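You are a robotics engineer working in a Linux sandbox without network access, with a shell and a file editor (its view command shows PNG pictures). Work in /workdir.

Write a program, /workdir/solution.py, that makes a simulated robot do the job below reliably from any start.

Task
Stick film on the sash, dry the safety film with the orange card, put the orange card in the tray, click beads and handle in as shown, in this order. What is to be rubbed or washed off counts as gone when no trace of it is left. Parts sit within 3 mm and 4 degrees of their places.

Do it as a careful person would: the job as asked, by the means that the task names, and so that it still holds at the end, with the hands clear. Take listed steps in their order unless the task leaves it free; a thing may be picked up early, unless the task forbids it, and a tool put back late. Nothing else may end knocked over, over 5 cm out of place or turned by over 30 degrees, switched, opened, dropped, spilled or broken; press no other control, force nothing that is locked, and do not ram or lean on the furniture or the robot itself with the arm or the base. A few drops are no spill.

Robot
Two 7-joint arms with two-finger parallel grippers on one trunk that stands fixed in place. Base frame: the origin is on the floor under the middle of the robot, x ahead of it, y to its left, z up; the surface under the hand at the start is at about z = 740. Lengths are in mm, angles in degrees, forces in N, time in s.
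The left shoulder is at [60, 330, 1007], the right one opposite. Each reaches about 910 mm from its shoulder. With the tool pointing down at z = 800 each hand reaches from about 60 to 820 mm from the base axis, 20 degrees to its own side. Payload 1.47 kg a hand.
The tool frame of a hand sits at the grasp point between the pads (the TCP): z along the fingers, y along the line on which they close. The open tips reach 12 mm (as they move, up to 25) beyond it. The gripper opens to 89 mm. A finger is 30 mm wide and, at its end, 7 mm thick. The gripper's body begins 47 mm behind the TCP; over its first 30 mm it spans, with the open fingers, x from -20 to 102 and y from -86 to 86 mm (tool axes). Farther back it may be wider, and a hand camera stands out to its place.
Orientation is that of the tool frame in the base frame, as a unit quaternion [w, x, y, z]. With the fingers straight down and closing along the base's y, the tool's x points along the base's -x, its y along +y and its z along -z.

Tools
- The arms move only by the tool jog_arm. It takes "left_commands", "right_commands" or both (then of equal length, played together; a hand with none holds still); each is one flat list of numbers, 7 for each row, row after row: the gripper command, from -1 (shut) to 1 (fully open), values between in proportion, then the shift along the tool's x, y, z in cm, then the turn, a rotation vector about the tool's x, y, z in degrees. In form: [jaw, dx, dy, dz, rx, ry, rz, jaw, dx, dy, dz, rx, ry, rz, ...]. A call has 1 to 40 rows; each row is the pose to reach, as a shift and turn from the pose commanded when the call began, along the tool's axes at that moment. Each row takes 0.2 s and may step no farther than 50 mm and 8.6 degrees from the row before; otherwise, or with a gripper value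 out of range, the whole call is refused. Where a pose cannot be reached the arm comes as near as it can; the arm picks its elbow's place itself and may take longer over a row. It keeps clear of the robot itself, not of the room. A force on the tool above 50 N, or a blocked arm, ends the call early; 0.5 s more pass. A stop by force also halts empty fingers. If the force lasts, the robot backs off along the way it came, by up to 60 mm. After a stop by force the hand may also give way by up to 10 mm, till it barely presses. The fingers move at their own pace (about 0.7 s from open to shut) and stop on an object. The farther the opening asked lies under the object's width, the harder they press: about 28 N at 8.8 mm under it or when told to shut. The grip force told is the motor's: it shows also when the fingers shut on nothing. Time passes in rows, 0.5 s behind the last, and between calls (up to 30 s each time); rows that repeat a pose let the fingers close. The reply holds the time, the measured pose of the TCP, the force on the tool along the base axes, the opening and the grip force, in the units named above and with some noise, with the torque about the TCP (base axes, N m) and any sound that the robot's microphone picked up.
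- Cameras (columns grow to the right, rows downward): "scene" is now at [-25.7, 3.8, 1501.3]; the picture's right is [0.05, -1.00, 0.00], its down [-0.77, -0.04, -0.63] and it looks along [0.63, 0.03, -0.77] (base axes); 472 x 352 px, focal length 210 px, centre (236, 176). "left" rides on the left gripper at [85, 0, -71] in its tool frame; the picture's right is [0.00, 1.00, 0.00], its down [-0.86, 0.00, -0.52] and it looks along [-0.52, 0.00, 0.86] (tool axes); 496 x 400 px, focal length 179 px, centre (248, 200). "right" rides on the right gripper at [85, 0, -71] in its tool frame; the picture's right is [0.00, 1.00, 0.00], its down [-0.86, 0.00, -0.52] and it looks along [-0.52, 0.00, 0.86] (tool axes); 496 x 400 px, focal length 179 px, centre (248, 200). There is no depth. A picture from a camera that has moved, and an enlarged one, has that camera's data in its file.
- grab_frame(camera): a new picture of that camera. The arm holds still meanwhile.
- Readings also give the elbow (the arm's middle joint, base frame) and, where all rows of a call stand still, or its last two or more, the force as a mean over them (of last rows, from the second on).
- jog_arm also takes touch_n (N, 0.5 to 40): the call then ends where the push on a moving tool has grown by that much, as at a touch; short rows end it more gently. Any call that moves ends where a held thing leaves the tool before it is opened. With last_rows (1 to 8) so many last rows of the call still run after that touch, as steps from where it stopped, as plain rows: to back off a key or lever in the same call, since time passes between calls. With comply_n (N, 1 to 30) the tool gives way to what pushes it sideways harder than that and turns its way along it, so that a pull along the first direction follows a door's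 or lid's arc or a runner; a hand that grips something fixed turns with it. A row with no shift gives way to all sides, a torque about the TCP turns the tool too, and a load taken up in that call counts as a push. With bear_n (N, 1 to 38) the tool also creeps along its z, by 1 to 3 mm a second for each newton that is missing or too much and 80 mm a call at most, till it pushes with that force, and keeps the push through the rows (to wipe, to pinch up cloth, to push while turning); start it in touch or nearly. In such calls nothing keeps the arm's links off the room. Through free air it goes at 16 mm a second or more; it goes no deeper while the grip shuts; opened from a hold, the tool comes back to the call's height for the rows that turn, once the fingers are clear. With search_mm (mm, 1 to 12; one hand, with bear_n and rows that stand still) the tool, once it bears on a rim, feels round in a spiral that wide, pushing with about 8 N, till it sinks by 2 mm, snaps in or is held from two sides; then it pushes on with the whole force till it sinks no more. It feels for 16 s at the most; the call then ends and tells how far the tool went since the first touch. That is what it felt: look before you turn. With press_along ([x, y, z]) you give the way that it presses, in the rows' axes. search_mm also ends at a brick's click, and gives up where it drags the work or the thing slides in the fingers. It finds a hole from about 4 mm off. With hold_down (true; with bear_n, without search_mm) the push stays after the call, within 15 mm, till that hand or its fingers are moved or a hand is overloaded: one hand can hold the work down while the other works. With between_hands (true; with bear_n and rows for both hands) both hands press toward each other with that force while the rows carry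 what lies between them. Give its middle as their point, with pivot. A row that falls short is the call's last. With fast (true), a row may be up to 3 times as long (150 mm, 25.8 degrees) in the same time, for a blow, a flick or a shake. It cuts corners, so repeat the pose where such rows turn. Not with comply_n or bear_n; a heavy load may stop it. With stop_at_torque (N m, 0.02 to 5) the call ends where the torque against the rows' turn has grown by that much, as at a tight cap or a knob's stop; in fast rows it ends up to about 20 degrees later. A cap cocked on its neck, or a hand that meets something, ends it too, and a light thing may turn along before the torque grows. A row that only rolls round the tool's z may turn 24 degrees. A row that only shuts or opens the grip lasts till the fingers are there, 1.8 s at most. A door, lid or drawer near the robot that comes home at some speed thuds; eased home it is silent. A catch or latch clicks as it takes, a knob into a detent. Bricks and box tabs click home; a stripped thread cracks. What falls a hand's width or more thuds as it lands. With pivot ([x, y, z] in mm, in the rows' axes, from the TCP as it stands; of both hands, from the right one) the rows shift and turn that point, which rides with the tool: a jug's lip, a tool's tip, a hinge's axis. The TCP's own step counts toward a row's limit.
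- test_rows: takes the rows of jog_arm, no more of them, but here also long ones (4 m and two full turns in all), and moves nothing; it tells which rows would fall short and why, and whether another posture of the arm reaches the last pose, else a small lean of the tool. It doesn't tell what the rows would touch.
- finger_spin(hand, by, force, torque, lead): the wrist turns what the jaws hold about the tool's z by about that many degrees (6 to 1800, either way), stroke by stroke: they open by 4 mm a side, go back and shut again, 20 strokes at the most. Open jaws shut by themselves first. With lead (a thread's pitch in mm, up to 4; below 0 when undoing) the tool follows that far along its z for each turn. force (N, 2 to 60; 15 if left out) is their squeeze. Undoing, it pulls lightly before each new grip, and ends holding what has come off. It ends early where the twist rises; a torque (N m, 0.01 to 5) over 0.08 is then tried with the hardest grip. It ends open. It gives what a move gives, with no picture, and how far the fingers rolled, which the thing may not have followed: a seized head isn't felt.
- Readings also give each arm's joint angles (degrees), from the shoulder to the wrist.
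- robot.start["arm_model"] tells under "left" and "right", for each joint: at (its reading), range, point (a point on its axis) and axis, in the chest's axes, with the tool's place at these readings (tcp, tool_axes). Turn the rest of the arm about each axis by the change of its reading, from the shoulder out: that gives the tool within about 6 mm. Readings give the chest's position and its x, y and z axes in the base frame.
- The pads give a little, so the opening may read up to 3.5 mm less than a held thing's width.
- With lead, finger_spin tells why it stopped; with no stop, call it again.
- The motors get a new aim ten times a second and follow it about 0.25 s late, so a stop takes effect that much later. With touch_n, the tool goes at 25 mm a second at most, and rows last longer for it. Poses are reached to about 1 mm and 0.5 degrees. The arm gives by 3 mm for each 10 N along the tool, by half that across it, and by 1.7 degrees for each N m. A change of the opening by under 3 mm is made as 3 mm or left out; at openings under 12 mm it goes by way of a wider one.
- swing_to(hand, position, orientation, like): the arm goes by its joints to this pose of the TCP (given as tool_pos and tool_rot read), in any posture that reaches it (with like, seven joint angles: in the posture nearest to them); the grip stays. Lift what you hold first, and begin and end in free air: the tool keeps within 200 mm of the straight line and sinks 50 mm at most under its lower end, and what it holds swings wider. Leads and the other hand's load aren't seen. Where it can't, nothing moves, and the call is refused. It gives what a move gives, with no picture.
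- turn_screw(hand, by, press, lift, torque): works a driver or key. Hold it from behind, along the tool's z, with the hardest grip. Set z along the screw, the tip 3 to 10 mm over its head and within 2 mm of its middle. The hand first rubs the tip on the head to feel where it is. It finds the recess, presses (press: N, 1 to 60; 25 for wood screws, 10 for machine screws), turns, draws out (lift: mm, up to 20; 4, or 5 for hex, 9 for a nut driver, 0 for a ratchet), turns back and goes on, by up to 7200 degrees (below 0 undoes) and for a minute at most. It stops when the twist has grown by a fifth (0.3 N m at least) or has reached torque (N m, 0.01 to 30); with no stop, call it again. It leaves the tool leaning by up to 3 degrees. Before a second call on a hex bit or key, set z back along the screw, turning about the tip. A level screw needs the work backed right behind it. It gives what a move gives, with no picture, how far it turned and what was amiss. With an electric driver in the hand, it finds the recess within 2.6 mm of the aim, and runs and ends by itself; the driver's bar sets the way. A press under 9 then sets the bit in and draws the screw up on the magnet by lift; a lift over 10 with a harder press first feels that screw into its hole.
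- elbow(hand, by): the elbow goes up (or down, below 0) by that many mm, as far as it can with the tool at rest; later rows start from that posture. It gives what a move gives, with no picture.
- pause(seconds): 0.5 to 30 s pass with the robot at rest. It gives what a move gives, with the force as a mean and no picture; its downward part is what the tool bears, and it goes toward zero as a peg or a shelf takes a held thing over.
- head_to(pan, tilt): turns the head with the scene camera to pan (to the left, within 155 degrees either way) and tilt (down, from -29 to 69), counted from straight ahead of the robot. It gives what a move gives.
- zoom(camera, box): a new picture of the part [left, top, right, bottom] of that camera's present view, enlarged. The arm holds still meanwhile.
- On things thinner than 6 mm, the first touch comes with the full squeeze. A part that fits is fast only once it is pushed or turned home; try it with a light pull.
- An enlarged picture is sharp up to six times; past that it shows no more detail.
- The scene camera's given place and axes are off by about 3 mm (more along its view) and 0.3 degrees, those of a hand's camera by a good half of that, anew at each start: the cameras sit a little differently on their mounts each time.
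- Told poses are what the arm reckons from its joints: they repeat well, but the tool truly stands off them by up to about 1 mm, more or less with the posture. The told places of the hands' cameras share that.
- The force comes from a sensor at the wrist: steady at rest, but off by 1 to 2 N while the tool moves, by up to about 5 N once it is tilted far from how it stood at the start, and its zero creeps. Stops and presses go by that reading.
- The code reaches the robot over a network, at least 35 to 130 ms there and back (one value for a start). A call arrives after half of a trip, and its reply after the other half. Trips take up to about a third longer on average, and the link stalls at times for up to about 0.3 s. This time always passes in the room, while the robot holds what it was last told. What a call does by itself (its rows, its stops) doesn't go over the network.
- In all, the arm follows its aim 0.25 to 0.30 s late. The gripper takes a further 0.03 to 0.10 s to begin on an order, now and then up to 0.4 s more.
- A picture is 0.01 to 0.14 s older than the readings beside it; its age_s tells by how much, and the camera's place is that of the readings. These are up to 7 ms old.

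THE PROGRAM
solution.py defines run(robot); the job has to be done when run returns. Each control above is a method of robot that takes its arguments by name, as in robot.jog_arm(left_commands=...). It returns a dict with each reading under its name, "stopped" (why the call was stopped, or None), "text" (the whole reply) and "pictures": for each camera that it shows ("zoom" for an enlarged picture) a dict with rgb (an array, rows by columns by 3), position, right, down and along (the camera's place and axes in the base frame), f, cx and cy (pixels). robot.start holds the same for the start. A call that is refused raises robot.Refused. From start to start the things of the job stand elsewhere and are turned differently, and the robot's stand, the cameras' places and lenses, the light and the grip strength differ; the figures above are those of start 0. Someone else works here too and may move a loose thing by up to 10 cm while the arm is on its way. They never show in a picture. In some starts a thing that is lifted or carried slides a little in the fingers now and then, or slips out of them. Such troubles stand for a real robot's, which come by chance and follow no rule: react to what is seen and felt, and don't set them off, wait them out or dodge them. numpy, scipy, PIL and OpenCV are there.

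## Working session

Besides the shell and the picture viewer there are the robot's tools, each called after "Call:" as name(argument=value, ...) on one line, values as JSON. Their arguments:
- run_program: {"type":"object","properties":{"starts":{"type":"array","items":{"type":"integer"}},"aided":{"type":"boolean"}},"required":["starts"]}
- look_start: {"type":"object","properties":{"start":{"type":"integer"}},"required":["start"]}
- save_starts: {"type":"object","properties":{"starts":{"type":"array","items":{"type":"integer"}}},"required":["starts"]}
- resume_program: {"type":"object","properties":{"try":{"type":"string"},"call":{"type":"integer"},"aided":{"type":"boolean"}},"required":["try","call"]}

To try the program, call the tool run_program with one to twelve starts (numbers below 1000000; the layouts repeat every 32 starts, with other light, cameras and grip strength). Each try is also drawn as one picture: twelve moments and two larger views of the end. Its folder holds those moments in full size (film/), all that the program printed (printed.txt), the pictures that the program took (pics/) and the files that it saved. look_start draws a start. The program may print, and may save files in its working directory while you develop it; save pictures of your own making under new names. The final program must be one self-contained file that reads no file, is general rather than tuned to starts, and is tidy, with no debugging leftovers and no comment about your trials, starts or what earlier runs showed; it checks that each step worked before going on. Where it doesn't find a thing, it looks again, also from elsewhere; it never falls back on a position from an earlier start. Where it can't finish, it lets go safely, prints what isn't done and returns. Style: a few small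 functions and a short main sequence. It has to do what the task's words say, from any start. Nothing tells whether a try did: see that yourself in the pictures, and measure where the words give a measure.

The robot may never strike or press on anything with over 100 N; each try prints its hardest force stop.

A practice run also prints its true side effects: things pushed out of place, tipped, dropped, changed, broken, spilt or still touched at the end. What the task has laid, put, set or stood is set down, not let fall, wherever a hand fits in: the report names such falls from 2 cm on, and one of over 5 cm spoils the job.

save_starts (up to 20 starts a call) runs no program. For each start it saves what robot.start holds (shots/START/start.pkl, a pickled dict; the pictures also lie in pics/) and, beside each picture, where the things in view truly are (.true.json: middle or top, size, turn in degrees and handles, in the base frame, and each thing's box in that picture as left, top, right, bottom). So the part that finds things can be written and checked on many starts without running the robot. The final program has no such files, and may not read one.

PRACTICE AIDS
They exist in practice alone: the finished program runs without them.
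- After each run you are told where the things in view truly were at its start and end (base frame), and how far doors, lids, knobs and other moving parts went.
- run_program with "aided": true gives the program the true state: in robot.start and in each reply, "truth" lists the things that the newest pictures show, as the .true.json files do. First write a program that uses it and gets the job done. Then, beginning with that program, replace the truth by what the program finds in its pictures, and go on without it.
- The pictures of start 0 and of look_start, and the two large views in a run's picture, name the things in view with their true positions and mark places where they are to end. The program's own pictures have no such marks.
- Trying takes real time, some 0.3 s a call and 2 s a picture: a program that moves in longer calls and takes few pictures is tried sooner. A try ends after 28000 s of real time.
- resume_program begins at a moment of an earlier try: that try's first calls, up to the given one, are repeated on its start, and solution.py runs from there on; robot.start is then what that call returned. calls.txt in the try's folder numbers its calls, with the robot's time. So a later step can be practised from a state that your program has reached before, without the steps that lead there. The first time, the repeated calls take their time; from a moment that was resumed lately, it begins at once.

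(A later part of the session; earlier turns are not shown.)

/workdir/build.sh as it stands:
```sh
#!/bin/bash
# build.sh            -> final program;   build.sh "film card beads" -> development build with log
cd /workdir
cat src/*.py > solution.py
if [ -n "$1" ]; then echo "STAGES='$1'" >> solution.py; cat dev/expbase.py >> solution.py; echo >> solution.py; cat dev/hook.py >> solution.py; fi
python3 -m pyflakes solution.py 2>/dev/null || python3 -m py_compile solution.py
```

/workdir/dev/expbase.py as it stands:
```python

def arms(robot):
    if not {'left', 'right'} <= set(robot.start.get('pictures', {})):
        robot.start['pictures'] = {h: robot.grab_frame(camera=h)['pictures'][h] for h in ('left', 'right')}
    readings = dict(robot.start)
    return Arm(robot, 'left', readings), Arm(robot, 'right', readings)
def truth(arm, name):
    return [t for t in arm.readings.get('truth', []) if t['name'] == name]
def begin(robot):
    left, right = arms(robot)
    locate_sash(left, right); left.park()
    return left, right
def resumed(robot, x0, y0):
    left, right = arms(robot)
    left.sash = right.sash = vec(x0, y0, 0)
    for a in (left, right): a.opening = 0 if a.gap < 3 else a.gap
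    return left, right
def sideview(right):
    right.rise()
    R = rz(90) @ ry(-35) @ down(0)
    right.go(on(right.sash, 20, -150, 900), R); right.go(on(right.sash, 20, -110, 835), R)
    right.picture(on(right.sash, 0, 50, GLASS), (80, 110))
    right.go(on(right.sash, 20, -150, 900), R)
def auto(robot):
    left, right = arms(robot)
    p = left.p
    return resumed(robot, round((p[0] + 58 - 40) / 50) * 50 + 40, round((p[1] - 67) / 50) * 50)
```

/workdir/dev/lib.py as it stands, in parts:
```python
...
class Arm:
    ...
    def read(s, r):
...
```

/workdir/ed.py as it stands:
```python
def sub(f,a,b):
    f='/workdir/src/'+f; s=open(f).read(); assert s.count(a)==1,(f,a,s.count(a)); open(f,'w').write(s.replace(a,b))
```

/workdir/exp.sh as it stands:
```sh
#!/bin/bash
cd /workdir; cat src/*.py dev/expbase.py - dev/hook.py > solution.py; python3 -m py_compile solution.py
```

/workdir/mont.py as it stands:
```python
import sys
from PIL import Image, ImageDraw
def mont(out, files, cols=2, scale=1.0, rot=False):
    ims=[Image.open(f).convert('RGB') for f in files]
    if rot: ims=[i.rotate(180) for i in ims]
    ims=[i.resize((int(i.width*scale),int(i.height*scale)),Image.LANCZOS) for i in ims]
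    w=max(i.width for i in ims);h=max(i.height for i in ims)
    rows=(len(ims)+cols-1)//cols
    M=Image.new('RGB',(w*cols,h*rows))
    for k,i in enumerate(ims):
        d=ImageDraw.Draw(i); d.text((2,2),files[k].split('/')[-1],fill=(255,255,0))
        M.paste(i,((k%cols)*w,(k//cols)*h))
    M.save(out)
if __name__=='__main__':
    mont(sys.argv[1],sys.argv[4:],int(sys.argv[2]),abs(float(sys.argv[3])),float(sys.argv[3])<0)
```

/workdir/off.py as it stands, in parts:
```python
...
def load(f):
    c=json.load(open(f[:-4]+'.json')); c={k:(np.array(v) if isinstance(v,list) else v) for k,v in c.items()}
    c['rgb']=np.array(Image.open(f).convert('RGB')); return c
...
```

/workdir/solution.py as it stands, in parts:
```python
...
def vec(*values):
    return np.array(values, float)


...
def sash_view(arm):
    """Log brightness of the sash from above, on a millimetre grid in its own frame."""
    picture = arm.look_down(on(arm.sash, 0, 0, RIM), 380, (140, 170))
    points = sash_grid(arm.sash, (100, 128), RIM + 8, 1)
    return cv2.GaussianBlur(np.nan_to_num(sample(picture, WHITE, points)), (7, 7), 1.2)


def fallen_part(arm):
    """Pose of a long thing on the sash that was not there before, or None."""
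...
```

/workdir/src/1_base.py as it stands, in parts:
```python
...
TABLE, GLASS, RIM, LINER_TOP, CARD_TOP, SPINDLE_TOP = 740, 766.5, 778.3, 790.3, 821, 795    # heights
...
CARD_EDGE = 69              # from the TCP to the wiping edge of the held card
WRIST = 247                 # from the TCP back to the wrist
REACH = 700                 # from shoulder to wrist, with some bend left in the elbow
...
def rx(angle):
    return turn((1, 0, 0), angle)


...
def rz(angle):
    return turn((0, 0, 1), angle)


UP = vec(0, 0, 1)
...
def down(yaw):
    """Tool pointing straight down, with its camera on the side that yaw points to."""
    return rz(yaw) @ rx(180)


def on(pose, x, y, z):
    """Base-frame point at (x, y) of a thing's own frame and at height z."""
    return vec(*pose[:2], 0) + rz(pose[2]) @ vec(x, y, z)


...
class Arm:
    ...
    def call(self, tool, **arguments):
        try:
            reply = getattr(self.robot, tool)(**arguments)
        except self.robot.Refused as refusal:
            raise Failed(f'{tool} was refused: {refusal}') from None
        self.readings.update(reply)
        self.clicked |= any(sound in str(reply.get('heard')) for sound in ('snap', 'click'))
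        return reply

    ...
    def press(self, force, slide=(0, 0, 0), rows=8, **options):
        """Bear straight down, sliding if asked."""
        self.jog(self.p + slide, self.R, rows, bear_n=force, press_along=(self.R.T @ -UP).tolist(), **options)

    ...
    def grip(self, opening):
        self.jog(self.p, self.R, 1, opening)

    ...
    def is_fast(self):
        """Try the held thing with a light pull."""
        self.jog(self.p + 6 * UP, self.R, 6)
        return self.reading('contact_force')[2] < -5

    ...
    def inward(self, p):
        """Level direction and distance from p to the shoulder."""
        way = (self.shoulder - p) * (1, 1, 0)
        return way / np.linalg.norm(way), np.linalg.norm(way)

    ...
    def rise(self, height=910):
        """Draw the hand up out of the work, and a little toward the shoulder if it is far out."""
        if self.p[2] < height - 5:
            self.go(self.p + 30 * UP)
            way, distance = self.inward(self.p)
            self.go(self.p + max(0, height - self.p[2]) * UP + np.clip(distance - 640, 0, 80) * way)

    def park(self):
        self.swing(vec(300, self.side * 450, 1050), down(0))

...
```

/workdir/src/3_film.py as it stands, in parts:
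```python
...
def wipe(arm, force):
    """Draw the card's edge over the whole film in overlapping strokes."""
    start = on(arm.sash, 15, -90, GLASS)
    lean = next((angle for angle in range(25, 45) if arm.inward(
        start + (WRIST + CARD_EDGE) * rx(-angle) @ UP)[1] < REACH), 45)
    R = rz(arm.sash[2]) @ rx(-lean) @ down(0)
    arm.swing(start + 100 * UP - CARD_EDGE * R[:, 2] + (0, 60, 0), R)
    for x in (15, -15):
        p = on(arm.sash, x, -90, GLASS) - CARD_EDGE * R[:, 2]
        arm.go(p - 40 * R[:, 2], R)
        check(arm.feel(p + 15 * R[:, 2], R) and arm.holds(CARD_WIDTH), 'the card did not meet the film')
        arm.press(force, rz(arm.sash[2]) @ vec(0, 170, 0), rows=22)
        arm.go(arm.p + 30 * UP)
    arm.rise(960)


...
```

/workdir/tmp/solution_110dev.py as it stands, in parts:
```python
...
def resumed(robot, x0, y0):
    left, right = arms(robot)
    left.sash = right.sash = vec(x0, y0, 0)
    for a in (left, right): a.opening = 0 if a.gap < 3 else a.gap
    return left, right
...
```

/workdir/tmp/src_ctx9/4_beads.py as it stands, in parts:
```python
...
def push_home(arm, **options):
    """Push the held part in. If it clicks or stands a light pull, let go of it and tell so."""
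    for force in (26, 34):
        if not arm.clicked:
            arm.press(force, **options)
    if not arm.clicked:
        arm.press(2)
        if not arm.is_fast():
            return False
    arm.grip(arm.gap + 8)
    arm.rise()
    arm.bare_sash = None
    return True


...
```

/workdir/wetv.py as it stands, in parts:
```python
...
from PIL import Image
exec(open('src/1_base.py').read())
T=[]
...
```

```bash
cd /workdir && ./build.sh && cat > tmp/fp.py <<'E'
import json
exec(open('/workdir/solution.py').read())
from PIL import Image
class A:
    sash=vec(640,0,0)
    def look_down(s,*a):
        f=f'/workdir/runs/114_start31/pics/{s.n:03d}_zoom'
        j=json.load(open(f+'.json')); j={k:np.array(v) if isinstance(v,list) else v for k,v in j.items()}
        j['rgb']=np.array(Image.open(f+'.png').convert('RGB')); return j
a=A(); a.n=508; a.bare_sash=sash_view(a)
for a.n in (530,577,598,680,1008): print(a.n,fallen_part(a))
E
python3 tmp/fp.py; ./build.sh dev
```

```text
530 None
577 None
598 None
680 None
1008 None
```

Call:
run_program(starts=[27,29,31,28,35,58,45,39], aided=true)

```text
start 27: the program ran to its end; ended at 622 s after 406 calls; force stops 0; side effects: none; picture: runs/123_start27/film.png
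truly, at the start (base frame, mm): safety film middle [544.0, 310.0, 790.0], turned -90.0 degrees; orange card middle [363.0, 235.0, 785.0], turned -90.0 degrees; tray top [395.0, 389.0, 744.0], turned -116.0 degrees; long bead middle [403.0, -196.0, 745.0], turned 11.0 degrees; short bead middle [501.0, -448.0, 745.0], turned 44.0 degrees; long bead middle [586.0, -259.0, 745.0], turned 67.0 degrees; short bead middle [685.0, -388.0, 745.0], turned 18.0 degrees; sash handle middle [390.0, -287.0, 749.0], turned -173.0 degrees; drip tray middle [395.0, 389.0, 751.0], turned -116.0 degrees; small sash middle [490.0, 0.0, 773.0], turned -90.0 degrees
truly, at the end (base frame, mm): safety film middle [490.0, -2.0, 767.0], turned -90.0 degrees; orange card middle [384.0, 368.0, 747.0], turned 154.0 degrees; tray top [395.0, 389.0, 744.0], turned -116.0 degrees; long bead middle [426.0, 0.0, 777.0], turned -90.0 degrees; short bead middle [490.0, 94.0, 777.0], turned 90.0 degrees; long bead middle [554.0, 0.0, 777.0], turned -90.0 degrees; short bead middle [490.0, -94.0, 777.0], turned 90.0 degrees; sash handle middle [402.0, 2.0, 794.0], turned -90.0 degrees; drip tray middle [395.0, 389.0, 751.0], turned -116.0 degrees
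Done.

start 29: the program ran to its end; ended at 251 s after 150 calls; force stops 0; side effects: none; picture: runs/123_start29/film.png
truly, at the start (base frame, mm): safety film middle [744.0, 160.0, 790.0], turned -90.0 degrees; orange card middle [563.0, 85.0, 785.0], turned -90.0 degrees; tray top [583.0, 258.0, 744.0], turned -113.0 degrees; long bead middle [681.0, -446.0, 745.0], turned -99.0 degrees; short bead middle [531.0, -60.0, 745.0], turned -6.0 degrees; long bead middle [838.0, -452.0, 745.0], turned 78.0 degrees; short bead middle [568.0, -394.0, 745.0], turned -159.0 degrees; sash handle middle [591.0, -574.0, 749.0], turned -143.0 degrees
truly, at the end (base frame, mm): safety film middle [690.0, -151.0, 767.0], turned -91.0 degrees; orange card middle [565.0, 83.0, 784.0], turned -90.0 degrees; tray top [583.0, 258.0, 744.0], turned -113.0 degrees; long bead middle [681.0, -446.0, 745.0], turned -99.0 degrees; short bead middle [531.0, -60.0, 745.0], turned -6.0 degrees; long bead middle [838.0, -452.0, 745.0], turned 78.0 degrees; short bead middle [568.0, -394.0, 745.0], turned -159.0 degrees; sash handle middle [591.0, -574.0, 749.0], turned -143.0 degrees
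At 190 s: the card did not meet the film.
At 201 s: the card did not meet the film.
At 211 s: the card did not meet the film.
At 222 s: the card did not meet the film.
Not done: drying the film, putting the card in the tray, the far long bead, the near long bead, the left short bead, the right short bead, the handle

start 31: the program ran to its end; ended at 879 s after 571 calls; force stops 0; side effects: none; picture: runs/123_start31/film.png
truly, at the start (base frame, mm): safety film middle [694.0, 310.0, 790.0], turned -90.0 degrees; orange card middle [513.0, 235.0, 785.0], turned -90.0 degrees; tray top [560.0, 398.0, 744.0], turned -84.0 degrees; long bead middle [718.0, -339.0, 750.0], turned -94.0 degrees; short bead middle [600.0, -171.0, 745.0], turned 89.0 degrees; long bead middle [848.0, -329.0, 745.0], turned 32.0 degrees; short bead middle [518.0, -272.0, 745.0], turned 115.0 degrees; sash handle middle [576.0, -399.0, 749.0], turned 84.0 degrees; small sash middle [640.0, 0.0, 773.0], turned -90.0 degrees
truly, at the end (base frame, mm): safety film middle [640.0, -1.0, 767.0], turned -90.0 degrees; orange card middle [561.0, 374.0, 747.0], turned -174.0 degrees; tray top [560.0, 397.0, 744.0], turned -84.0 degrees; long bead middle [705.0, 0.0, 777.0], turned 90.0 degrees; short bead middle [640.0, 94.0, 777.0], turned 90.0 degrees; long bead middle [576.0, 0.0, 777.0], turned -90.0 degrees; short bead middle [641.0, -94.0, 777.0], turned 90.0 degrees; sash handle middle [552.0, 2.0, 794.0], turned -90.0 degrees; drip tray middle [560.0, 397.0, 751.0], turned -84.0 degrees
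At 614 s: the bead is not between the fingers.
At 757 s: stopped (right hand): the held thing left the tool; the commanded pose is now the measured one.
Done.

start 28: the program ran to its end; ended at 653 s after 449 calls; force stops 0; side effects: none; picture: runs/123_start28/film.png
truly, at the start (base frame, mm): safety film middle [594.0, 260.0, 790.0], turned -90.0 degrees; orange card middle [413.0, 185.0, 785.0], turned -90.0 degrees; tray top [459.0, 375.0, 744.0], turned -74.0 degrees; long bead middle [735.0, -361.0, 745.0], turned -32.0 degrees; short bead middle [434.0, -321.0, 745.0], turned -174.0 degrees; long bead middle [471.0, -448.0, 745.0], turned -12.0 degrees; short bead middle [684.0, -212.0, 745.0], turned -3.0 degrees; sash handle middle [533.0, -510.0, 749.0], turned 1.0 degrees; small sash middle [540.0, -50.0, 773.0], turned -90.0 degrees; drip tray middle [459.0, 375.0, 751.0], turned -74.0 degrees
truly, at the end (base frame, mm): safety film middle [541.0, -51.0, 767.0], turned -90.0 degrees; orange card middle [464.0, 348.0, 747.0], turned -165.0 degrees; tray top [460.0, 371.0, 744.0], turned -75.0 degrees; long bead middle [476.0, -50.0, 777.0], turned -90.0 degrees; short bead middle [540.0, -144.0, 777.0], turned 90.0 degrees; long bead middle [604.0, -50.0, 777.0], turned -90.0 degrees; short bead middle [540.0, 44.0, 777.0], turned -90.0 degrees; sash handle middle [451.0, -48.0, 794.0], turned -90.0 degrees; drip tray middle [460.0, 371.0, 751.0], turned -75.0 degrees
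Done.

start 35: the program ran to its end; ended at 620 s after 421 calls; force stops 0; side effects: none; picture: runs/123_start35/film.png
truly, at the start (base frame, mm): safety film middle [594.0, 160.0, 790.0], turned -90.0 degrees; orange card middle [413.0, 85.0, 785.0], turned -90.0 degrees; tray top [434.0, 233.0, 744.0], turned -89.0 degrees; long bead middle [592.0, -569.0, 745.0], turned 17.0 degrees; short bead middle [380.0, -224.0, 745.0], turned 164.0 degrees; long bead middle [678.0, -410.0, 745.0], turned 67.0 degrees; short bead middle [590.0, -411.0, 745.0], turned 9.0 degrees; sash handle middle [497.0, -393.0, 749.0], turned -44.0 degrees; drip tray middle [434.0, 233.0, 751.0], turned -89.0 degrees; small sash middle [540.0, -150.0, 773.0], turned -90.0 degrees
truly, at the end (base frame, mm): safety film middle [541.0, -152.0, 767.0], turned -90.0 degrees; orange card middle [435.0, 209.0, 747.0], turned -179.0 degrees; tray top [434.0, 233.0, 744.0], turned -89.0 degrees; long bead middle [604.0, -150.0, 777.0], turned -90.0 degrees; short bead middle [540.0, -244.0, 777.0], turned 90.0 degrees; long bead middle [476.0, -150.0, 777.0], turned -90.0 degrees; short bead middle [540.0, -56.0, 777.0], turned -90.0 degrees; sash handle middle [452.0, -148.0, 794.0], turned -91.0 degrees; drip tray middle [434.0, 233.0, 751.0], turned -89.0 degrees
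At 578 s: the handle is not between the fingers.
Done.

start 58: the program ran to its end; ended at 639 s after 432 calls; force stops 0; side effects: none; picture: runs/123_start58/film.png
truly, at the start (base frame, mm): safety film middle [594.0, 310.0, 790.0], turned -90.0 degrees; orange card middle [413.0, 235.0, 785.0], turned -90.0 degrees; tray top [475.0, 441.0, 744.0], turned -116.0 degrees; long bead middle [685.0, -318.0, 745.0], turned -150.0 degrees; short bead middle [530.0, -280.0, 745.0], turned 141.0 degrees; long bead middle [704.0, 94.0, 745.0], turned -80.0 degrees; short bead middle [427.0, -243.0, 745.0], turned 151.0 degrees; sash handle middle [673.0, -197.0, 749.0], turned -140.0 degrees; small sash middle [540.0, 0.0, 773.0], turned -90.0 degrees; drip tray middle [475.0, 441.0, 751.0], turned -116.0 degrees
truly, at the end (base frame, mm): safety film middle [541.0, 0.0, 767.0], turned -90.0 degrees; orange card middle [465.0, 420.0, 747.0], turned 154.0 degrees; tray top [475.0, 441.0, 744.0], turned -116.0 degrees; long bead middle [604.0, 0.0, 777.0], turned -90.0 degrees; short bead middle [540.0, -94.0, 777.0], turned 90.0 degrees; long bead middle [475.0, 0.0, 777.0], turned 90.0 degrees; short bead middle [539.0, 94.0, 777.0], turned 90.0 degrees; sash handle middle [450.0, 2.0, 794.0], turned -89.0 degrees; drip tray middle [475.0, 441.0, 751.0], turned -116.0 degrees
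Done.

start 45: the program ran to its end; ended at 665 s after 432 calls; force stops 0; side effects: none; picture: runs/123_start45/film.png
truly, at the start (base frame, mm): safety film middle [694.0, 160.0, 790.0], turned -90.0 degrees; orange card middle [513.0, 85.0, 785.0], turned -90.0 degrees; tray top [557.0, 251.0, 744.0], turned -72.0 degrees; long bead middle [723.0, -474.0, 750.0], turned -93.0 degrees; short bead middle [579.0, -467.0, 745.0], turned 177.0 degrees; long bead middle [821.0, -228.0, 745.0], turned 75.0 degrees; short bead middle [491.0, -496.0, 745.0], turned 106.0 degrees; sash handle middle [647.0, -413.0, 749.0], turned -119.0 degrees; drip tray middle [557.0, 251.0, 751.0], turned -72.0 degrees
truly, at the end (base frame, mm): safety film middle [640.0, -152.0, 767.0], turned -89.0 degrees; orange card middle [562.0, 228.0, 747.0], turned -162.0 degrees; tray top [557.0, 251.0, 744.0], turned -72.0 degrees; long bead middle [704.0, -150.0, 777.0], turned 90.0 degrees; short bead middle [640.0, -56.0, 777.0], turned 90.0 degrees; long bead middle [575.0, -150.0, 777.0], turned -90.0 degrees; short bead middle [640.0, -245.0, 777.0], turned 90.0 degrees; sash handle middle [551.0, -148.0, 794.0], turned -90.0 degrees; drip tray middle [557.0, 251.0, 751.0], turned -72.0 degrees
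Done.

start 39: the program ran to its end; ended at 656 s after 424 calls; force stops 0; side effects: none; picture: runs/123_start39/film.png
truly, at the start (base frame, mm): safety film middle [594.0, 210.0, 790.0], turned -90.0 degrees; orange card middle [413.0, 135.0, 785.0], turned -90.0 degrees; tray top [410.0, 277.0, 744.0], turned -96.0 degrees; long bead middle [643.0, -398.0, 745.0], turned 114.0 degrees; short bead middle [472.0, -369.0, 745.0], turned 89.0 degrees; long bead middle [486.0, -530.0, 745.0], turned 65.0 degrees; short bead middle [588.0, -273.0, 745.0], turned -93.0 degrees; sash handle middle [787.0, -368.0, 749.0], turned 175.0 degrees; drip tray middle [410.0, 277.0, 751.0], turned -96.0 degrees; small sash middle [540.0, -100.0, 773.0], turned -90.0 degrees
truly, at the end (base frame, mm): safety film middle [539.0, -102.0, 767.0], turned -90.0 degrees; orange card middle [405.0, 254.0, 747.0], turned 174.0 degrees; tray top [410.0, 277.0, 744.0], turned -96.0 degrees; long bead middle [604.0, -100.0, 777.0], turned 90.0 degrees; short bead middle [540.0, -195.0, 777.0], turned 90.0 degrees; long bead middle [476.0, -100.0, 777.0], turned -90.0 degrees; short bead middle [540.0, -6.0, 777.0], turned -90.0 degrees; sash handle middle [451.0, -98.0, 794.0], turned -90.0 degrees; drip tray middle [410.0, 277.0, 751.0], turned -96.0 degrees
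Done.
```

```bash
cd /workdir && grep -E "wipe|orange|SHORT|FAIL" runs/123_start29/log.txt | sed -E 's/orange card//' | cut -c1-330 | head -20;  grep -c SHORT runs/123_start*/log.txt; grep -B1 SHORT runs/123_start*/log.txt | grep -v "  T " | cut -c1-260 | head -30
```

```text
      T  (563.0, 85.0, 785.0) -90.0 5 (749.0, 821.0) rel [ 263. -536.  264.]
      T  (561.0, 84.0, 785.0) -90.0 5 (749.0, 821.0) rel [-4.  0. 34.]
      T  (569.0, 84.0, 894.0) -90.0 5 (858.0, 930.0) rel [-4. -0. 34.]
111 t186 l dry_film/wipe/swing  [ 704.8 -128.   915.4] F [0 0 0] gap 7.6 q [18 62 21 46 27 56 12]  
      T  (703.0, -153.0, 892.0) -179.0 45 (864.0, 921.0) rel [-2.  1. 34.]
112 t188 l dry_film/wipe/go  [ 703.5 -160.8  842.4] F [-1  0  0] gap 7.6 q [22 75 20 34 26 54 12]  
      T  (701.0, -186.0, 820.0) -180.0 45 (791.0, 848.0) rel [-3.  2. 34.]
113 t190 l dry_film/wipe/feel {'t': 3} [ 702.4 -169.8  832.1] F [-1  0  0] gap 7.6 q [24 81 24 24 20 57 15]  
      T  (700.0, -195.0, 809.0) -180.0 45 (781.0, 837.0) rel [-2.  1. 34.]
      FAILED the card did not meet the film
      T  (700.0, -195.0, 809.0) -180.0 45 (781.0, 838.0) rel [ 401. -255.  239.]
      T  (700.0, -195.0, 838.0) -180.0 45 (810.0, 867.0) rel [-2.  1. 34.]
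      T  (636.0, -148.0, 888.0) -180.0 45 (859.0, 916.0) rel [-3.  2. 34.]
118 t197 l dry_film/wipe/swing  [ 704.1 -129.5  915. ] F [0 0 0] gap 7.6 q [17 62 22 46 26 55 13]  
      T  (702.0, -155.0, 892.0) -180.0 46 (864.0, 921.0) rel [-2.  2. 34.]
119 t198 l dry_film/wipe/go  [ 704.7 -159.8  843.8] F [-1  0  0] gap 7.6 q [22 75 21 35 24 54 13]  
      T  (703.0, -185.0, 821.0) -179.0 45 (792.0, 849.0) rel [-2.  2. 34.]
120 t201 l dry_film/wipe/feel {'t': 3} [ 702.6 -168.3  832.1] F [0 0 0] gap 7.6 q [23 81 28 25 15 56 16]  
      T  (701.0, -193.0, 809.0) -180.0 45 (780.0, 837.0) rel [-2.  1. 34.]
      FAILED the card did not meet the film
runs/123_start27/log.txt:0
runs/123_start28/log.txt:0
runs/123_start29/log.txt:0
runs/123_start31/log.txt:0
runs/123_start35/log.txt:0
runs/123_start39/log.txt:0
runs/123_start45/log.txt:0
runs/123_start58/log.txt:0
```

```bash
cd /workdir && python3 - <<'E'
from ed import sub
sub('3_film.py','''    """Draw the card's edge over the whole film in overlapping strokes."""
    start = on(arm.sash, 15, -90, GLASS)
    lean = next((angle for angle in range(25, 45) if arm.inward(
        start + (WRIST + CARD_EDGE) * rx(-angle) @ UP)[1] < REACH), 45)
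    R = rz(arm.sash[2]) @ rx(-lean) @ down(0)
''','''    """Draw the card's edge over the whole film in overlapping strokes. To reach a far sash,
    the card leans more, and then turns a little."""
    for lean, yaw in [(lean, 0) for lean in range(25, 40)] + [(40, yaw) for yaw in range(25)]:
        R, y = rz(arm.sash[2] + yaw) @ rx(-lean) @ down(0), yaw / 2 - 90
        start = on(arm.sash, 15, y, GLASS)
        if arm.inward(start - (WRIST + CARD_EDGE) * R[:, 2])[1] < REACH:
            break
''')
sub('3_film.py','''        p = on(arm.sash, x, -90, GLASS) - CARD_EDGE * R[:, 2]
''','''        p = on(arm.sash, x, y, GLASS) - CARD_EDGE * R[:, 2]
''')
sub('3_film.py','''vec(0, 170, 0), rows=22)''','''vec(0, 170 - yaw / 2, 0), rows=22)''')
E
./build.sh dev
```

```text
(no output)
```

Call:
run_program(starts=[29,61,59,93], aided=true)

```text
start 29: the program ran to its end; ended at 673 s after 424 calls; force stops 0; side effects: none; picture: runs/124_start29/film.png
truly, at the start (base frame, mm): safety film middle [744.0, 160.0, 790.0], turned -90.0 degrees; orange card middle [563.0, 85.0, 785.0], turned -90.0 degrees; tray top [583.0, 258.0, 744.0], turned -113.0 degrees; long bead middle [681.0, -446.0, 745.0], turned -99.0 degrees; short bead middle [531.0, -60.0, 745.0], turned -6.0 degrees; long bead middle [838.0, -452.0, 745.0], turned 78.0 degrees; short bead middle [568.0, -394.0, 745.0], turned -159.0 degrees; sash handle middle [591.0, -574.0, 749.0], turned -143.0 degrees
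truly, at the end (base frame, mm): safety film middle [690.0, -149.0, 767.0], turned -90.0 degrees; orange card middle [572.0, 237.0, 747.0], turned 157.0 degrees; tray top [583.0, 257.0, 744.0], turned -113.0 degrees; long bead middle [754.0, -150.0, 777.0], turned 90.0 degrees; short bead middle [690.0, -245.0, 777.0], turned -90.0 degrees; long bead middle [625.0, -150.0, 777.0], turned -90.0 degrees; short bead middle [690.0, -56.0, 777.0], turned -90.0 degrees; sash handle middle [601.0, -148.0, 794.0], turned -90.0 degrees
Done.

start 61: the program ran to its end; ended at 669 s after 446 calls; force stops 0; side effects: none; picture: runs/124_start61/film.png
truly, at the start (base frame, mm): safety film middle [744.0, 160.0, 790.0], turned -90.0 degrees; orange card middle [563.0, 85.0, 785.0], turned -90.0 degrees; tray top [583.0, 258.0, 744.0], turned -113.0 degrees; long bead middle [681.0, -446.0, 745.0], turned -99.0 degrees; short bead middle [531.0, -60.0, 745.0], turned -6.0 degrees; long bead middle [838.0, -452.0, 745.0], turned 78.0 degrees; short bead middle [568.0, -394.0, 745.0], turned -159.0 degrees; sash handle middle [591.0, -574.0, 749.0], turned -143.0 degrees; drip tray middle [583.0, 258.0, 751.0], turned -113.0 degrees
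truly, at the end (base frame, mm): safety film middle [691.0, -151.0, 767.0], turned -90.0 degrees; orange card middle [575.0, 236.0, 747.0], turned 157.0 degrees; tray top [583.0, 258.0, 744.0], turned -113.0 degrees; long bead middle [755.0, -150.0, 777.0], turned 90.0 degrees; short bead middle [690.0, -244.0, 777.0], turned -90.0 degrees; long bead middle [626.0, -150.0, 777.0], turned -90.0 degrees; short bead middle [690.0, -56.0, 777.0], turned -90.0 degrees; sash handle middle [602.0, -148.0, 794.0], turned -90.0 degrees
At 256 s: the bead is not between the fingers.
Done.

start 59: the program ran to its end; ended at 618 s after 423 calls; force stops 0; side effects: none; picture: runs/124_start59/film.png
truly, at the start (base frame, mm): safety film middle [544.0, 310.0, 790.0], turned -90.0 degrees; orange card middle [363.0, 235.0, 785.0], turned -90.0 degrees; tray top [395.0, 389.0, 744.0], turned -116.0 degrees; long bead middle [403.0, -196.0, 745.0], turned 11.0 degrees; short bead middle [501.0, -448.0, 745.0], turned 44.0 degrees; long bead middle [586.0, -259.0, 745.0], turned 67.0 degrees; short bead middle [685.0, -388.0, 745.0], turned 18.0 degrees; sash handle middle [390.0, -287.0, 749.0], turned -173.0 degrees; small sash middle [490.0, 0.0, 773.0], turned -90.0 degrees; drip tray middle [395.0, 389.0, 751.0], turned -116.0 degrees
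truly, at the end (base frame, mm): safety film middle [490.0, -1.0, 767.0], turned -90.0 degrees; orange card middle [386.0, 367.0, 747.0], turned 154.0 degrees; tray top [395.0, 389.0, 744.0], turned -116.0 degrees; long bead middle [425.0, 0.0, 777.0], turned -90.0 degrees; short bead middle [490.0, 94.0, 777.0], turned 90.0 degrees; long bead middle [554.0, 0.0, 777.0], turned -90.0 degrees; short bead middle [490.0, -95.0, 777.0], turned 90.0 degrees; sash handle middle [401.0, 2.0, 794.0], turned -90.0 degrees; drip tray middle [395.0, 389.0, 751.0], turned -116.0 degrees
Done.

start 93: the program ran to its end; ended at 698 s after 426 calls; force stops 0; side effects: none; picture: runs/124_start93/film.png
truly, at the start (base frame, mm): safety film middle [744.0, 160.0, 790.0], turned -90.0 degrees; orange card middle [563.0, 85.0, 785.0], turned -90.0 degrees; tray top [583.0, 258.0, 744.0], turned -113.0 degrees; long bead middle [681.0, -446.0, 745.0], turned -99.0 degrees; short bead middle [531.0, -60.0, 745.0], turned -6.0 degrees; long bead middle [838.0, -451.0, 745.0], turned 78.0 degrees; short bead middle [568.0, -393.0, 745.0], turned -159.0 degrees; sash handle middle [591.0, -573.0, 749.0], turned -143.0 degrees; drip tray middle [583.0, 258.0, 751.0], turned -113.0 degrees
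truly, at the end (base frame, mm): safety film middle [690.0, -150.0, 767.0], turned -91.0 degrees; orange card middle [573.0, 237.0, 747.0], turned 157.0 degrees; tray top [583.0, 258.0, 744.0], turned -113.0 degrees; long bead middle [755.0, -149.0, 777.0], turned 90.0 degrees; short bead middle [691.0, -243.0, 777.0], turned -90.0 degrees; long bead middle [626.0, -149.0, 777.0], turned -90.0 degrees; short bead middle [691.0, -55.0, 777.0], turned -90.0 degrees; sash handle middle [601.0, -147.0, 792.0], turned -89.0 degrees
Done.
```

```bash
cd /workdir && grep -E "fit_handle|sash handle|SHORT" runs/124_start93/log.txt | tail -22 | sed -E 's/ q \[[^]]*\]//; s/sash handle//' | cut -c1-200; echo; grep -E "fit_handle|sash handle" runs/124_start29/log.txt | tail -12 | sed -E 's/ q \[[^]]*\]//; s/sash handle//' | cut -c1-200; grep -c SHORT runs/124*/log.txt; grep WET runs/124*/log.txt; for s in 29 61 93; do n=$(grep -B1 WET runs/124_start$s/log.txt | head -1); grep -E "wet_area/look_down/picture" runs/124_start$s/log.txt | cut -c1-50; ls runs/124_start$s/pics/*zoom.png | sed -n 8,16p | xargs -n1 basename | tr '\n' ' '; echo; done
```

```text
406 t669 r fit_handle/pick/survey/look_down/picture  [ 581.8 -451.1 1072.9] F [0 0 0] gap 19.1  
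407 t670 r fit_handle/pick/hover/grip  [ 581.9 -451.  1072.8] F [0 0 0] gap 59.7  
408 t672 r fit_handle/pick/hover/swing  [ 556.1 -598.   895.9] F [0 0 0] gap 59.7  
410 t674 r fit_handle/pick/hover/picture  [ 556.7 -597.3  832.5] F [0 0 0] gap 59.7  
411 t675 r fit_handle/pick/grip  [ 556.4 -597.4  831.8] F [0 0 0] gap 29.7  
412 t676 r fit_handle/pick/go  [ 558.7 -600.2  812.1] F [0 0 0] gap 29.7  
414 t680 r fit_handle/pick/take/grip  [ 557.5 -600.3  765.7] F [0 0 0] gap 20.8  
      T  (591.0, -574.0, 749.0) -142.0 0 (740.0, 758.0) rel [43. -1. 17.]
      T  (591.0, -574.0, 779.0) -142.0 0 (770.0, 788.0) rel [42. -1. 17.]
      T  (590.0, -572.0, 892.0) -142.0 0 (883.0, 901.0) rel [43. -1. 17.]
417 t684 r fit_handle/swing  [ 602.  -188.9  911. ] F [ 0  0 -1] gap 20.8  
      T  (601.0, -146.0, 894.0) -88.0 0 (885.0, 903.0) rel [43. -1. 17.]
418 t686 r fit_handle/go  [ 603.  -191.5  828.4] F [ 0  0 -1] gap 20.8  
      T  (602.0, -149.0, 812.0) -89.0 0 (802.0, 821.0) rel [43. -1. 16.]
419 t687 r fit_handle/go  [ 601.4 -190.6  829.1] F [ 0  0 -1] gap 20.8  
      T  (601.0, -148.0, 812.0) -89.0 0 (803.0, 821.0) rel [43. -0. 17.]
420 t689 r fit_handle/feel {'t': 3} [ 602.3 -190.3  811.6] F [1 0 0] gap 20.8  TOUCH
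      T  (601.0, -147.0, 795.0) -89.0 0 (786.0, 804.0) rel [43. -1. 17.]
421 t691 r fit_handle/push_home/press {'b': 26} [ 602.5 -190.   808.5] F [-14  -3  26] gap 20.8 snap 
      T  (601.0, -147.0, 794.0) -89.0 0 (785.0, 803.0) rel [43. -1. 15.]
422 t693 r fit_handle/push_home/grip  [ 602.3 -189.9  808.8] F [-1  0  1] gap 29.7 pop 
      T  (601.0, -147.0, 792.0) -89.0 5 (778.0, 805.0) rel [43. -1. 17.]

416 t660 r fit_handle/swing  [ 600.9 -188.5  911.7] F [ 0  0 -1] gap 20.9  
      T  (601.0, -145.0, 894.0) -89.0 0 (885.0, 903.0) rel [44.  0. 18.]
417 t661 r fit_handle/go  [ 601.7 -191.5  829.8] F [ 0  0 -1] gap 20.9  
      T  (601.0, -148.0, 812.0) -89.0 0 (803.0, 821.0) rel [43. -1. 18.]
418 t662 r fit_handle/go  [ 601.7 -190.6  829.5] F [ 0  0 -1] gap 20.9  
      T  (602.0, -147.0, 812.0) -90.0 0 (803.0, 821.0) rel [44.  0. 18.]
419 t663 r fit_handle/feel {'t': 3} [ 600.9 -189.6  822. ] F [0 0 0] gap 20.9  TOUCH
      T  (601.0, -146.0, 802.0) -90.0 3 (791.0, 814.0) rel [44. -0. 20.]
420 t667 r fit_handle/push_home/press {'b': 26, 's': 5} [ 600.8 -191.5  810.2] F [0 0 1] gap 20.9 snap stopped in row 8 (right hand): it sank and bears again, or is held from two sides; the commanded 
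      T  (601.0, -148.0, 793.0) -90.0 1 (783.0, 803.0) rel [43. -0. 18.]
421 t668 r fit_handle/push_home/grip  [ 600.3 -191.3  809.8] F [-2  0  0] gap 29.2  
      T  (601.0, -148.0, 794.0) -90.0 0 (785.0, 803.0) rel [43.  0. 17.]
runs/124_start29/log.txt:0
runs/124_start59/log.txt:0
runs/124_start61/log.txt:0
runs/124_start93/log.txt:0
runs/124_start29/log.txt:      WET_AREA 0.0
runs/124_start59/log.txt:      WET_AREA 0.0
runs/124_start61/log.txt:      WET_AREA 0.0
runs/124_start93/log.txt:      WET_AREA 0.0
129 t217 l dry_film/wet_area/look_down/picture  [ 
123_zoom.png 128_zoom.png 131_zoom.png 157_zoom.png 161_zoom.png 164_zoom.png 169_zoom.png 182_zoom.png 189_zoom.png 
127 t207 l dry_film/wet_area/look_down/picture  [ 
122_zoom.png 126_zoom.png 130_zoom.png 155_zoom.png 159_zoom.png 162_zoom.png 167_zoom.png 180_zoom.png 187_zoom.png 
127 t225 l dry_film/wet_area/look_down/picture  [ 
123_zoom.png 128_zoom.png 131_zoom.png 157_zoom.png 160_zoom.png 164_zoom.png 169_zoom.png 182_zoom.png 189_zoom.png 
```

```bash
cd /workdir && grep -B2 -A1 -E " pop( |$)|'pop'" runs/*/log.txt | sed -E 's/ q \[[^]]*\]//; s/runs\///; s/\/log.txt//' | cut -c1-170 | head -60; echo; grep -hE "fit_handle/push_home/press" runs/1[0-2]*/log.txt runs/0[89]*/log.txt | sed -E 's/.*press (\{[^}]*\}).* F (\[[^]]*\]).*q \[[^]]*\]/\1 \2/' | cut -c1-70 | sort | uniq -c; grep -ohE "\] (snap|click|pop|thud|crack|[a-z]+(, [a-z]+)+) " runs/*/log.txt | sort | uniq -c
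```

```text
044_start45-      T long bead (705.0, -150.0, 778.0) 90.0 0 (767.0, 788.0) rel [ 1.  1. 26.]
044_start45-182 t280 r fit_bead/seat_bead/push_home/press {'b': 2} [ 705.7 -149.8  804.3] F [-2  2  2] gap 10.9 snap 
044_start45:183 t282 r fit_bead/seat_bead/push_home/feel {'t': 6} [ 705.8 -150.4  815.3] F [0 0 0] gap 10.9 pop 
044_start45-      T safety film (641.0, -150.0, 767.0) -89.0 0 (766.0, 767.0) rel [-0. 65. 48.]
--
124_start93-421 t691 r fit_handle/push_home/press {'b': 26} [ 602.5 -190.   808.5] F [-14  -3  26] gap 20.8 snap 
124_start93-      T sash handle (601.0, -147.0, 794.0) -89.0 0 (785.0, 803.0) rel [43. -1. 15.]
124_start93:422 t693 r fit_handle/push_home/grip  [ 602.3 -189.9  808.8] F [-1  0  1] gap 29.7 pop 
124_start93-      T long bead (626.0, -149.0, 777.0) -90.0 0 (767.0, 788.0) rel [41. 24. 32.]

      1 {'b': 26, 's': 5} [ 0  1 -2] snap stopped in row 8 (right hand): it sa
      1 {'b': 26, 's': 5} [ 0 -1  1] snap stopped in row 8 (right hand): it sa
      1 {'b': 26, 's': 5} [ 0 -1  8]  
      2 {'b': 26, 's': 5} [ 0 -1 -1] snap stopped in row 8 (right hand): it sa
      1 {'b': 26, 's': 5} [ 1 -1  0] snap stopped in row 8 (right hand): it sa
      1 {'b': 26, 's': 5} [ 1 -1 -1] snap stopped in row 8 (right hand): it sa
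      1 {'b': 26, 's': 5} [ 2  0 -1] snap stopped in row 8 (right hand): it sa
      1 {'b': 26, 's': 5} [-1  0  1] snap stopped in row 8 (right hand): it sa
      1 {'b': 26, 's': 5} [-1 -1  0] snap stopped in row 8 (right hand): it sa
      1 {'b': 26, 's': 5} [-2  2  3]  
      1 {'b': 26, 's': 5} [-6  2  5]  
      4 {'b': 26, 's': 5} [0 0 0] snap stopped in row 8 (right hand): it sank 
      2 {'b': 26, 's': 5} [0 0 1] snap stopped in row 8 (right hand): it sank 
      3 {'b': 26, 's': 5} [1 0 0] snap stopped in row 8 (right hand): it sank 
      1 {'b': 26, 's': 5} [2 0 0] snap stopped in row 8 (right hand): it sank 
      1 {'b': 26} [-10  -4  25] snap 
      1 {'b': 26} [-10  -5  25] snap 
      2 {'b': 26} [-10  -6  25] snap 
      1 {'b': 26} [-10  -8  26] snap 
      1 {'b': 26} [-10  -8  27] snap 
      1 {'b': 26} [-11  -3  24] snap 
      1 {'b': 26} [-11  -4  25] snap 
      1 {'b': 26} [-11  -6  25] snap 
      1 {'b': 26} [-11  -7  25] snap 
      2 {'b': 26} [-12  -4  25] snap 
      1 {'b': 26} [-12  -4  26] snap 
      2 {'b': 26} [-12  -6  25] snap 
      1 {'b': 26} [-12  -6  26] snap 
      1 {'b': 26} [-12  -7  27] snap 
      1 {'b': 26} [-12  -8  25] snap 
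      2 {'b': 26} [-13  -4  25] snap 
      1 {'b': 26} [-14  -3  26] snap 
      1 {'b': 26} [-14  -6  25] snap 
      1 {'b': 26} [-14  -6  26] snap 
      1 {'b': 26} [-15  -2  25] snap 
      1 {'b': 26} [-9 -6 24] snap 
      1 {'b': 34, 's': 5} [ 1  1 -4] snap stopped in row 8 (right hand): it sa
      1 {'b': 34, 's': 5} [-1  0  1] snap stopped in row 8 (right hand): it sa
      1 {'b': 34, 's': 5} [0 0 0] snap stopped in row 8 (right hand): it sank 
      2 ] pop 
    447 ] snap 
     44 ] thud 
```

```bash
cd /workdir && grep -hE "seat_bead/push_home/press" runs/12[34]*/log.txt | sed -E 's/.*press (\{[^}]*\}).* F (\[[^]]*\]).*q \[[^]]*\]/\2/' | cut -c1-30 | tr '\n' ' '; python3 - <<'E'
from ed import sub
sub('1_base.py','''        self.clicked |= any(sound in str(reply.get('heard')) for sound in ('snap', 'click'))
''','''        heard = str(reply.get('heard'))
        self.clicked = (self.clicked or 'snap' in heard or 'click' in heard) and 'pop' not in heard
''')
sub('4_beads.py','''    """Push the held part in. If it clicks or stands a light pull, let go of it and tell so."""
    for force in (26, 34):
        if not arm.clicked:
            arm.press(force, **options)
    if not arm.clicked:
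        arm.press(2)
        if not arm.is_fast():
            return False
    arm.grip(arm.gap + 8)
    arm.rise()
''','''    """Push the held part in, and ease off so that no finger drags it out again while opening.
    If it has clicked or stands a light pull, and does not pop out, let go of it and tell so."""
    for force in (26, 34):
        if not arm.clicked:
            arm.press(force, **options)
    arm.press(4)
    arm.clicked = arm.clicked or arm.is_fast()
    if arm.clicked:
        arm.grip(arm.gap + 8)
    if not arm.clicked:
        arm.grip(0)
        return False
    arm.rise()
''')
E
grep -n "heard" runs/124_start93/log.txt | head -2; grep -n "" runs/124_start93/calls.txt | sed -n 418,424p
./exp.sh <<'E'
def run(robot):
    left, right = resumed(robot, 690, -150)
    right.opening = 0
    print(push_home(right))
    right.park()
E
```

```text
[-8 -8 26] snap  [-5 -7 25] snap  [-10  -6  25] snap  [-14  -8  24] snap  [-11 -15  25] snap  [-12  -3  25] snap  [-19  -8  26] snap  [-14 -10  26] snap  [-16 -16  27] snap  [-13  -2  26] snap  [-10  -4  27] snap  [-14  -6  26] snap  [-13 -10  26] snap  [-14   0  27] snap  [-14  -6  26] snap  [-12  -3  27] snap  [-13   0  27] snap  [-20  -1  27] snap  [-12  -5  26] snap  [-14  -3  27] snap  [-12   2  26] snap  [-18  -9  25] snap  [-12 -14  25] snap  [-12  -1  25] snap  [-20  -3  27] snap  [-8 -4 26] snap  [-18 -12  26] snap  [-16  -9  26] snap  [-14  -8  26] snap  [-11  -2  26] snap  [-17  -4  26] snap  [-13  -4  26] snap  [-16 -10  26] snap  [-15  -6  26] snap  [-17  -2  26] snap  [-10  -5  26] snap  [-16 -10  26] snap  [-14  -6  26] snap  418:418 685.7 s jog_arm
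419:419 686.6 s jog_arm
420:420 688.7 s jog_arm
421:421 691.0 s jog_arm
422:422 692.9 s jog_arm
423:423 693.8 s jog_arm
424:424 694.7 s jog_arm
```

Call:
resume_program(try="124_start93", call=420, aided=true)

```text
start 93: the program ran to its end; ended at 701 s after 8 calls; force stops 0; side effects: none; picture: runs/125_start93/film.png
truly, at the start (base frame, mm): safety film middle [744.0, 160.0, 790.0], turned -90.0 degrees; orange card middle [563.0, 85.0, 785.0], turned -90.0 degrees; tray top [583.0, 258.0, 744.0], turned -113.0 degrees; long bead middle [681.0, -446.0, 745.0], turned -99.0 degrees; short bead middle [531.0, -60.0, 745.0], turned -6.0 degrees; long bead middle [838.0, -451.0, 745.0], turned 78.0 degrees; short bead middle [568.0, -393.0, 745.0], turned -159.0 degrees; sash handle middle [591.0, -573.0, 749.0], turned -143.0 degrees; drip tray middle [583.0, 258.0, 751.0], turned -113.0 degrees
truly, at the end (base frame, mm): safety film middle [690.0, -150.0, 767.0], turned -91.0 degrees; orange card middle [573.0, 237.0, 747.0], turned 157.0 degrees; tray top [583.0, 258.0, 744.0], turned -113.0 degrees; long bead middle [755.0, -149.0, 777.0], turned 90.0 degrees; short bead middle [691.0, -243.0, 777.0], turned -90.0 degrees; long bead middle [626.0, -149.0, 777.0], turned -90.0 degrees; short bead middle [691.0, -55.0, 777.0], turned -90.0 degrees; sash handle middle [601.0, -147.0, 794.0], turned -89.0 degrees
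True
```

```bash
cd /workdir && grep -E "^[0-9]|sash handle" runs/125_start93/log.txt | sed -E 's/ q \[[^]]*\]//; s/sash handle//' | cut -c1-200; python3 mont.py tmp/m.png 3 .85 runs/124_start29/pics/157_zoom.png runs/124_start61/pics/155_zoom.png runs/124_start93/pics/157_zoom.png runs/124_start29/pics/123_zoom.png runs/124_start61/pics/122_zoom.png runs/124_start93/pics/123_zoom.png
```

```text
1 t691 r push_home/press {'b': 26} [ 602.1 -189.9  808.7] F [-14  -3  27] gap 20.8 snap 
      T  (601.0, -147.0, 794.0) -89.0 0 (785.0, 803.0) rel [43. -1. 15.]
2 t694 r push_home/press {'b': 4} [ 602.1 -189.8  808.8] F [0 2 2] gap 20.8  
3 t696 r push_home/grip  [ 601.6 -190.   808.4] F [-2  0 -1] gap 28.4  
4 t697 r push_home/rise/go  [ 601.5 -190.2  837.3] F [0 0 0] gap 28.4  
5 t698 r push_home/rise/go  [ 601.5 -190.5  909.8] F [0 0 0] gap 28.4  
6 t701 r park/swing  [ 299.6 -449.7 1050.3] F [0 0 0] gap 28.4  
```

View /workdir/tmp/m.png

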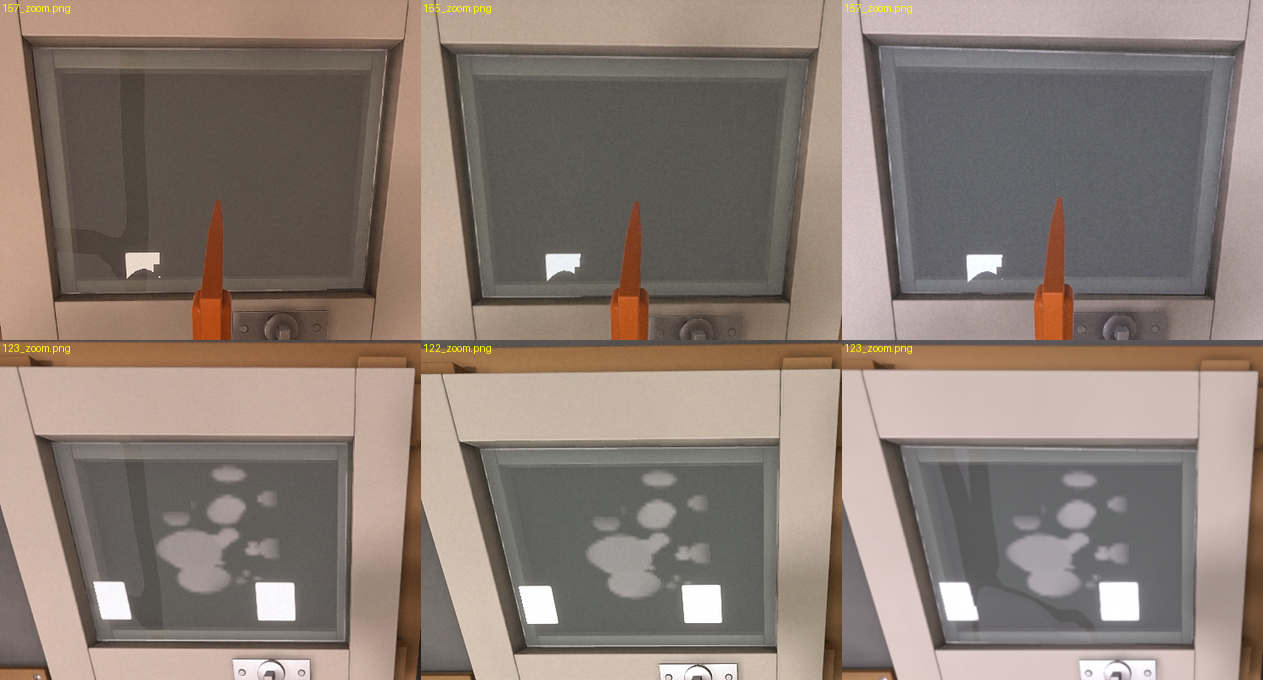

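```bash
cd /workdir && grep -n "safety film" runs/124_start29/log.txt | tail -5 | cut -c1-100; ./exp.sh <<'E'
def run(robot):
    left, right = resumed(robot, 690, -150)
    right.opening = 0
    right.press(26)
    right.grip(right.gap + 8)
    print(right.clicked, right.readings.get('heard'))
    right.park()
E
python3 mont.py tmp/m.png 3 .85 runs/124_start29/pics/189_zoom.png $(ls runs/124_start29/pics/*zoom.png | tail -3 | head -1) runs/124_start29/film/$(ls runs/124_start29/film | tail -1)
```

```text
114:      T safety film (691.0, -148.0, 785.0) -90.0 9 (766.0, 804.0) rel [-70.  19.  61.]
116:      T safety film (691.0, -148.0, 767.0) -90.0 0 (766.0, 767.0) rel [-70.   5. 123.]
333:      T safety film (691.0, -149.0, 767.0) -90.0 0 (766.0, 767.0) rel [ 2. 64. 42.]
451:      T safety film (690.0, -148.0, 767.0) -90.0 0 (766.0, 767.0) rel [ -2. -65.  43.]
661:      T safety film (690.0, -149.0, 767.0) -90.0 0 (766.0, 767.0) rel [  0. -95.  40.]
```

Call:
resume_program(try="124_start93", call=420, aided=true)

```text
start 93: the program ran to its end; ended at 699 s after 8 calls; force stops 0; side effects: none; picture: runs/126_start93/film.png
truly, at the start (base frame, mm): safety film middle [744.0, 160.0, 790.0], turned -90.0 degrees; orange card middle [563.0, 85.0, 785.0], turned -90.0 degrees; tray top [583.0, 258.0, 744.0], turned -113.0 degrees; long bead middle [681.0, -446.0, 745.0], turned -99.0 degrees; short bead middle [531.0, -60.0, 745.0], turned -6.0 degrees; long bead middle [838.0, -451.0, 745.0], turned 78.0 degrees; short bead middle [568.0, -393.0, 745.0], turned -159.0 degrees; sash handle middle [591.0, -573.0, 749.0], turned -143.0 degrees; drip tray middle [583.0, 258.0, 751.0], turned -113.0 degrees
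truly, at the end (base frame, mm): safety film middle [690.0, -150.0, 767.0], turned -91.0 degrees; orange card middle [573.0, 237.0, 747.0], turned 157.0 degrees; tray top [583.0, 258.0, 744.0], turned -113.0 degrees; long bead middle [755.0, -149.0, 777.0], turned 90.0 degrees; short bead middle [691.0, -243.0, 777.0], turned -90.0 degrees; long bead middle [626.0, -149.0, 777.0], turned -90.0 degrees; short bead middle [691.0, -55.0, 777.0], turned -90.0 degrees; sash handle middle [601.0, -147.0, 792.0], turned -89.0 degrees
False pop
```

View /workdir/tmp/m.png

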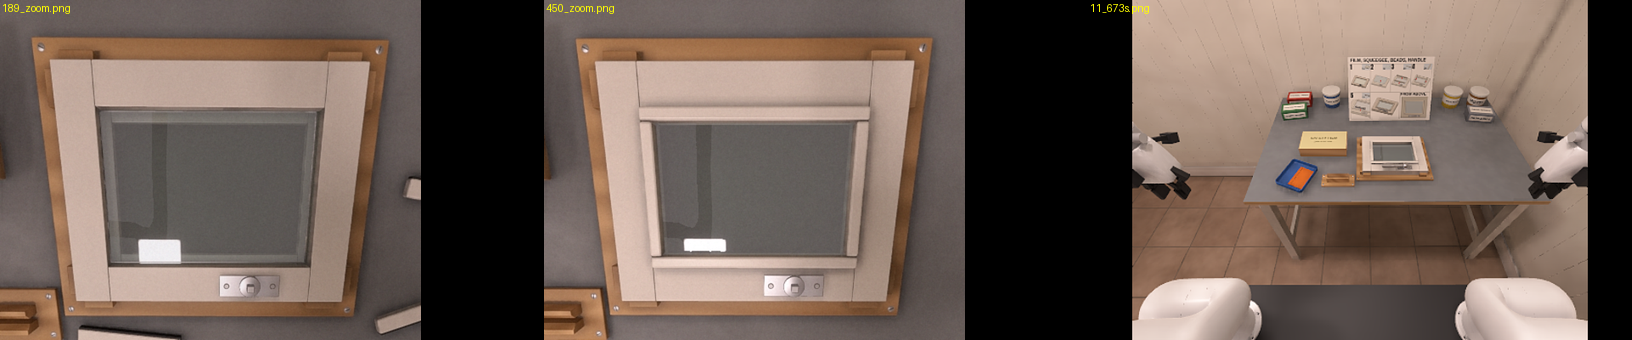

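```bash
cd /workdir && ./build.sh && awk 'length>120' solution.py | head; cp solution.py tmp/solution_127.py; tail -3 solution.py
```

```text
            return
    right.park()
    print('Done.')
```

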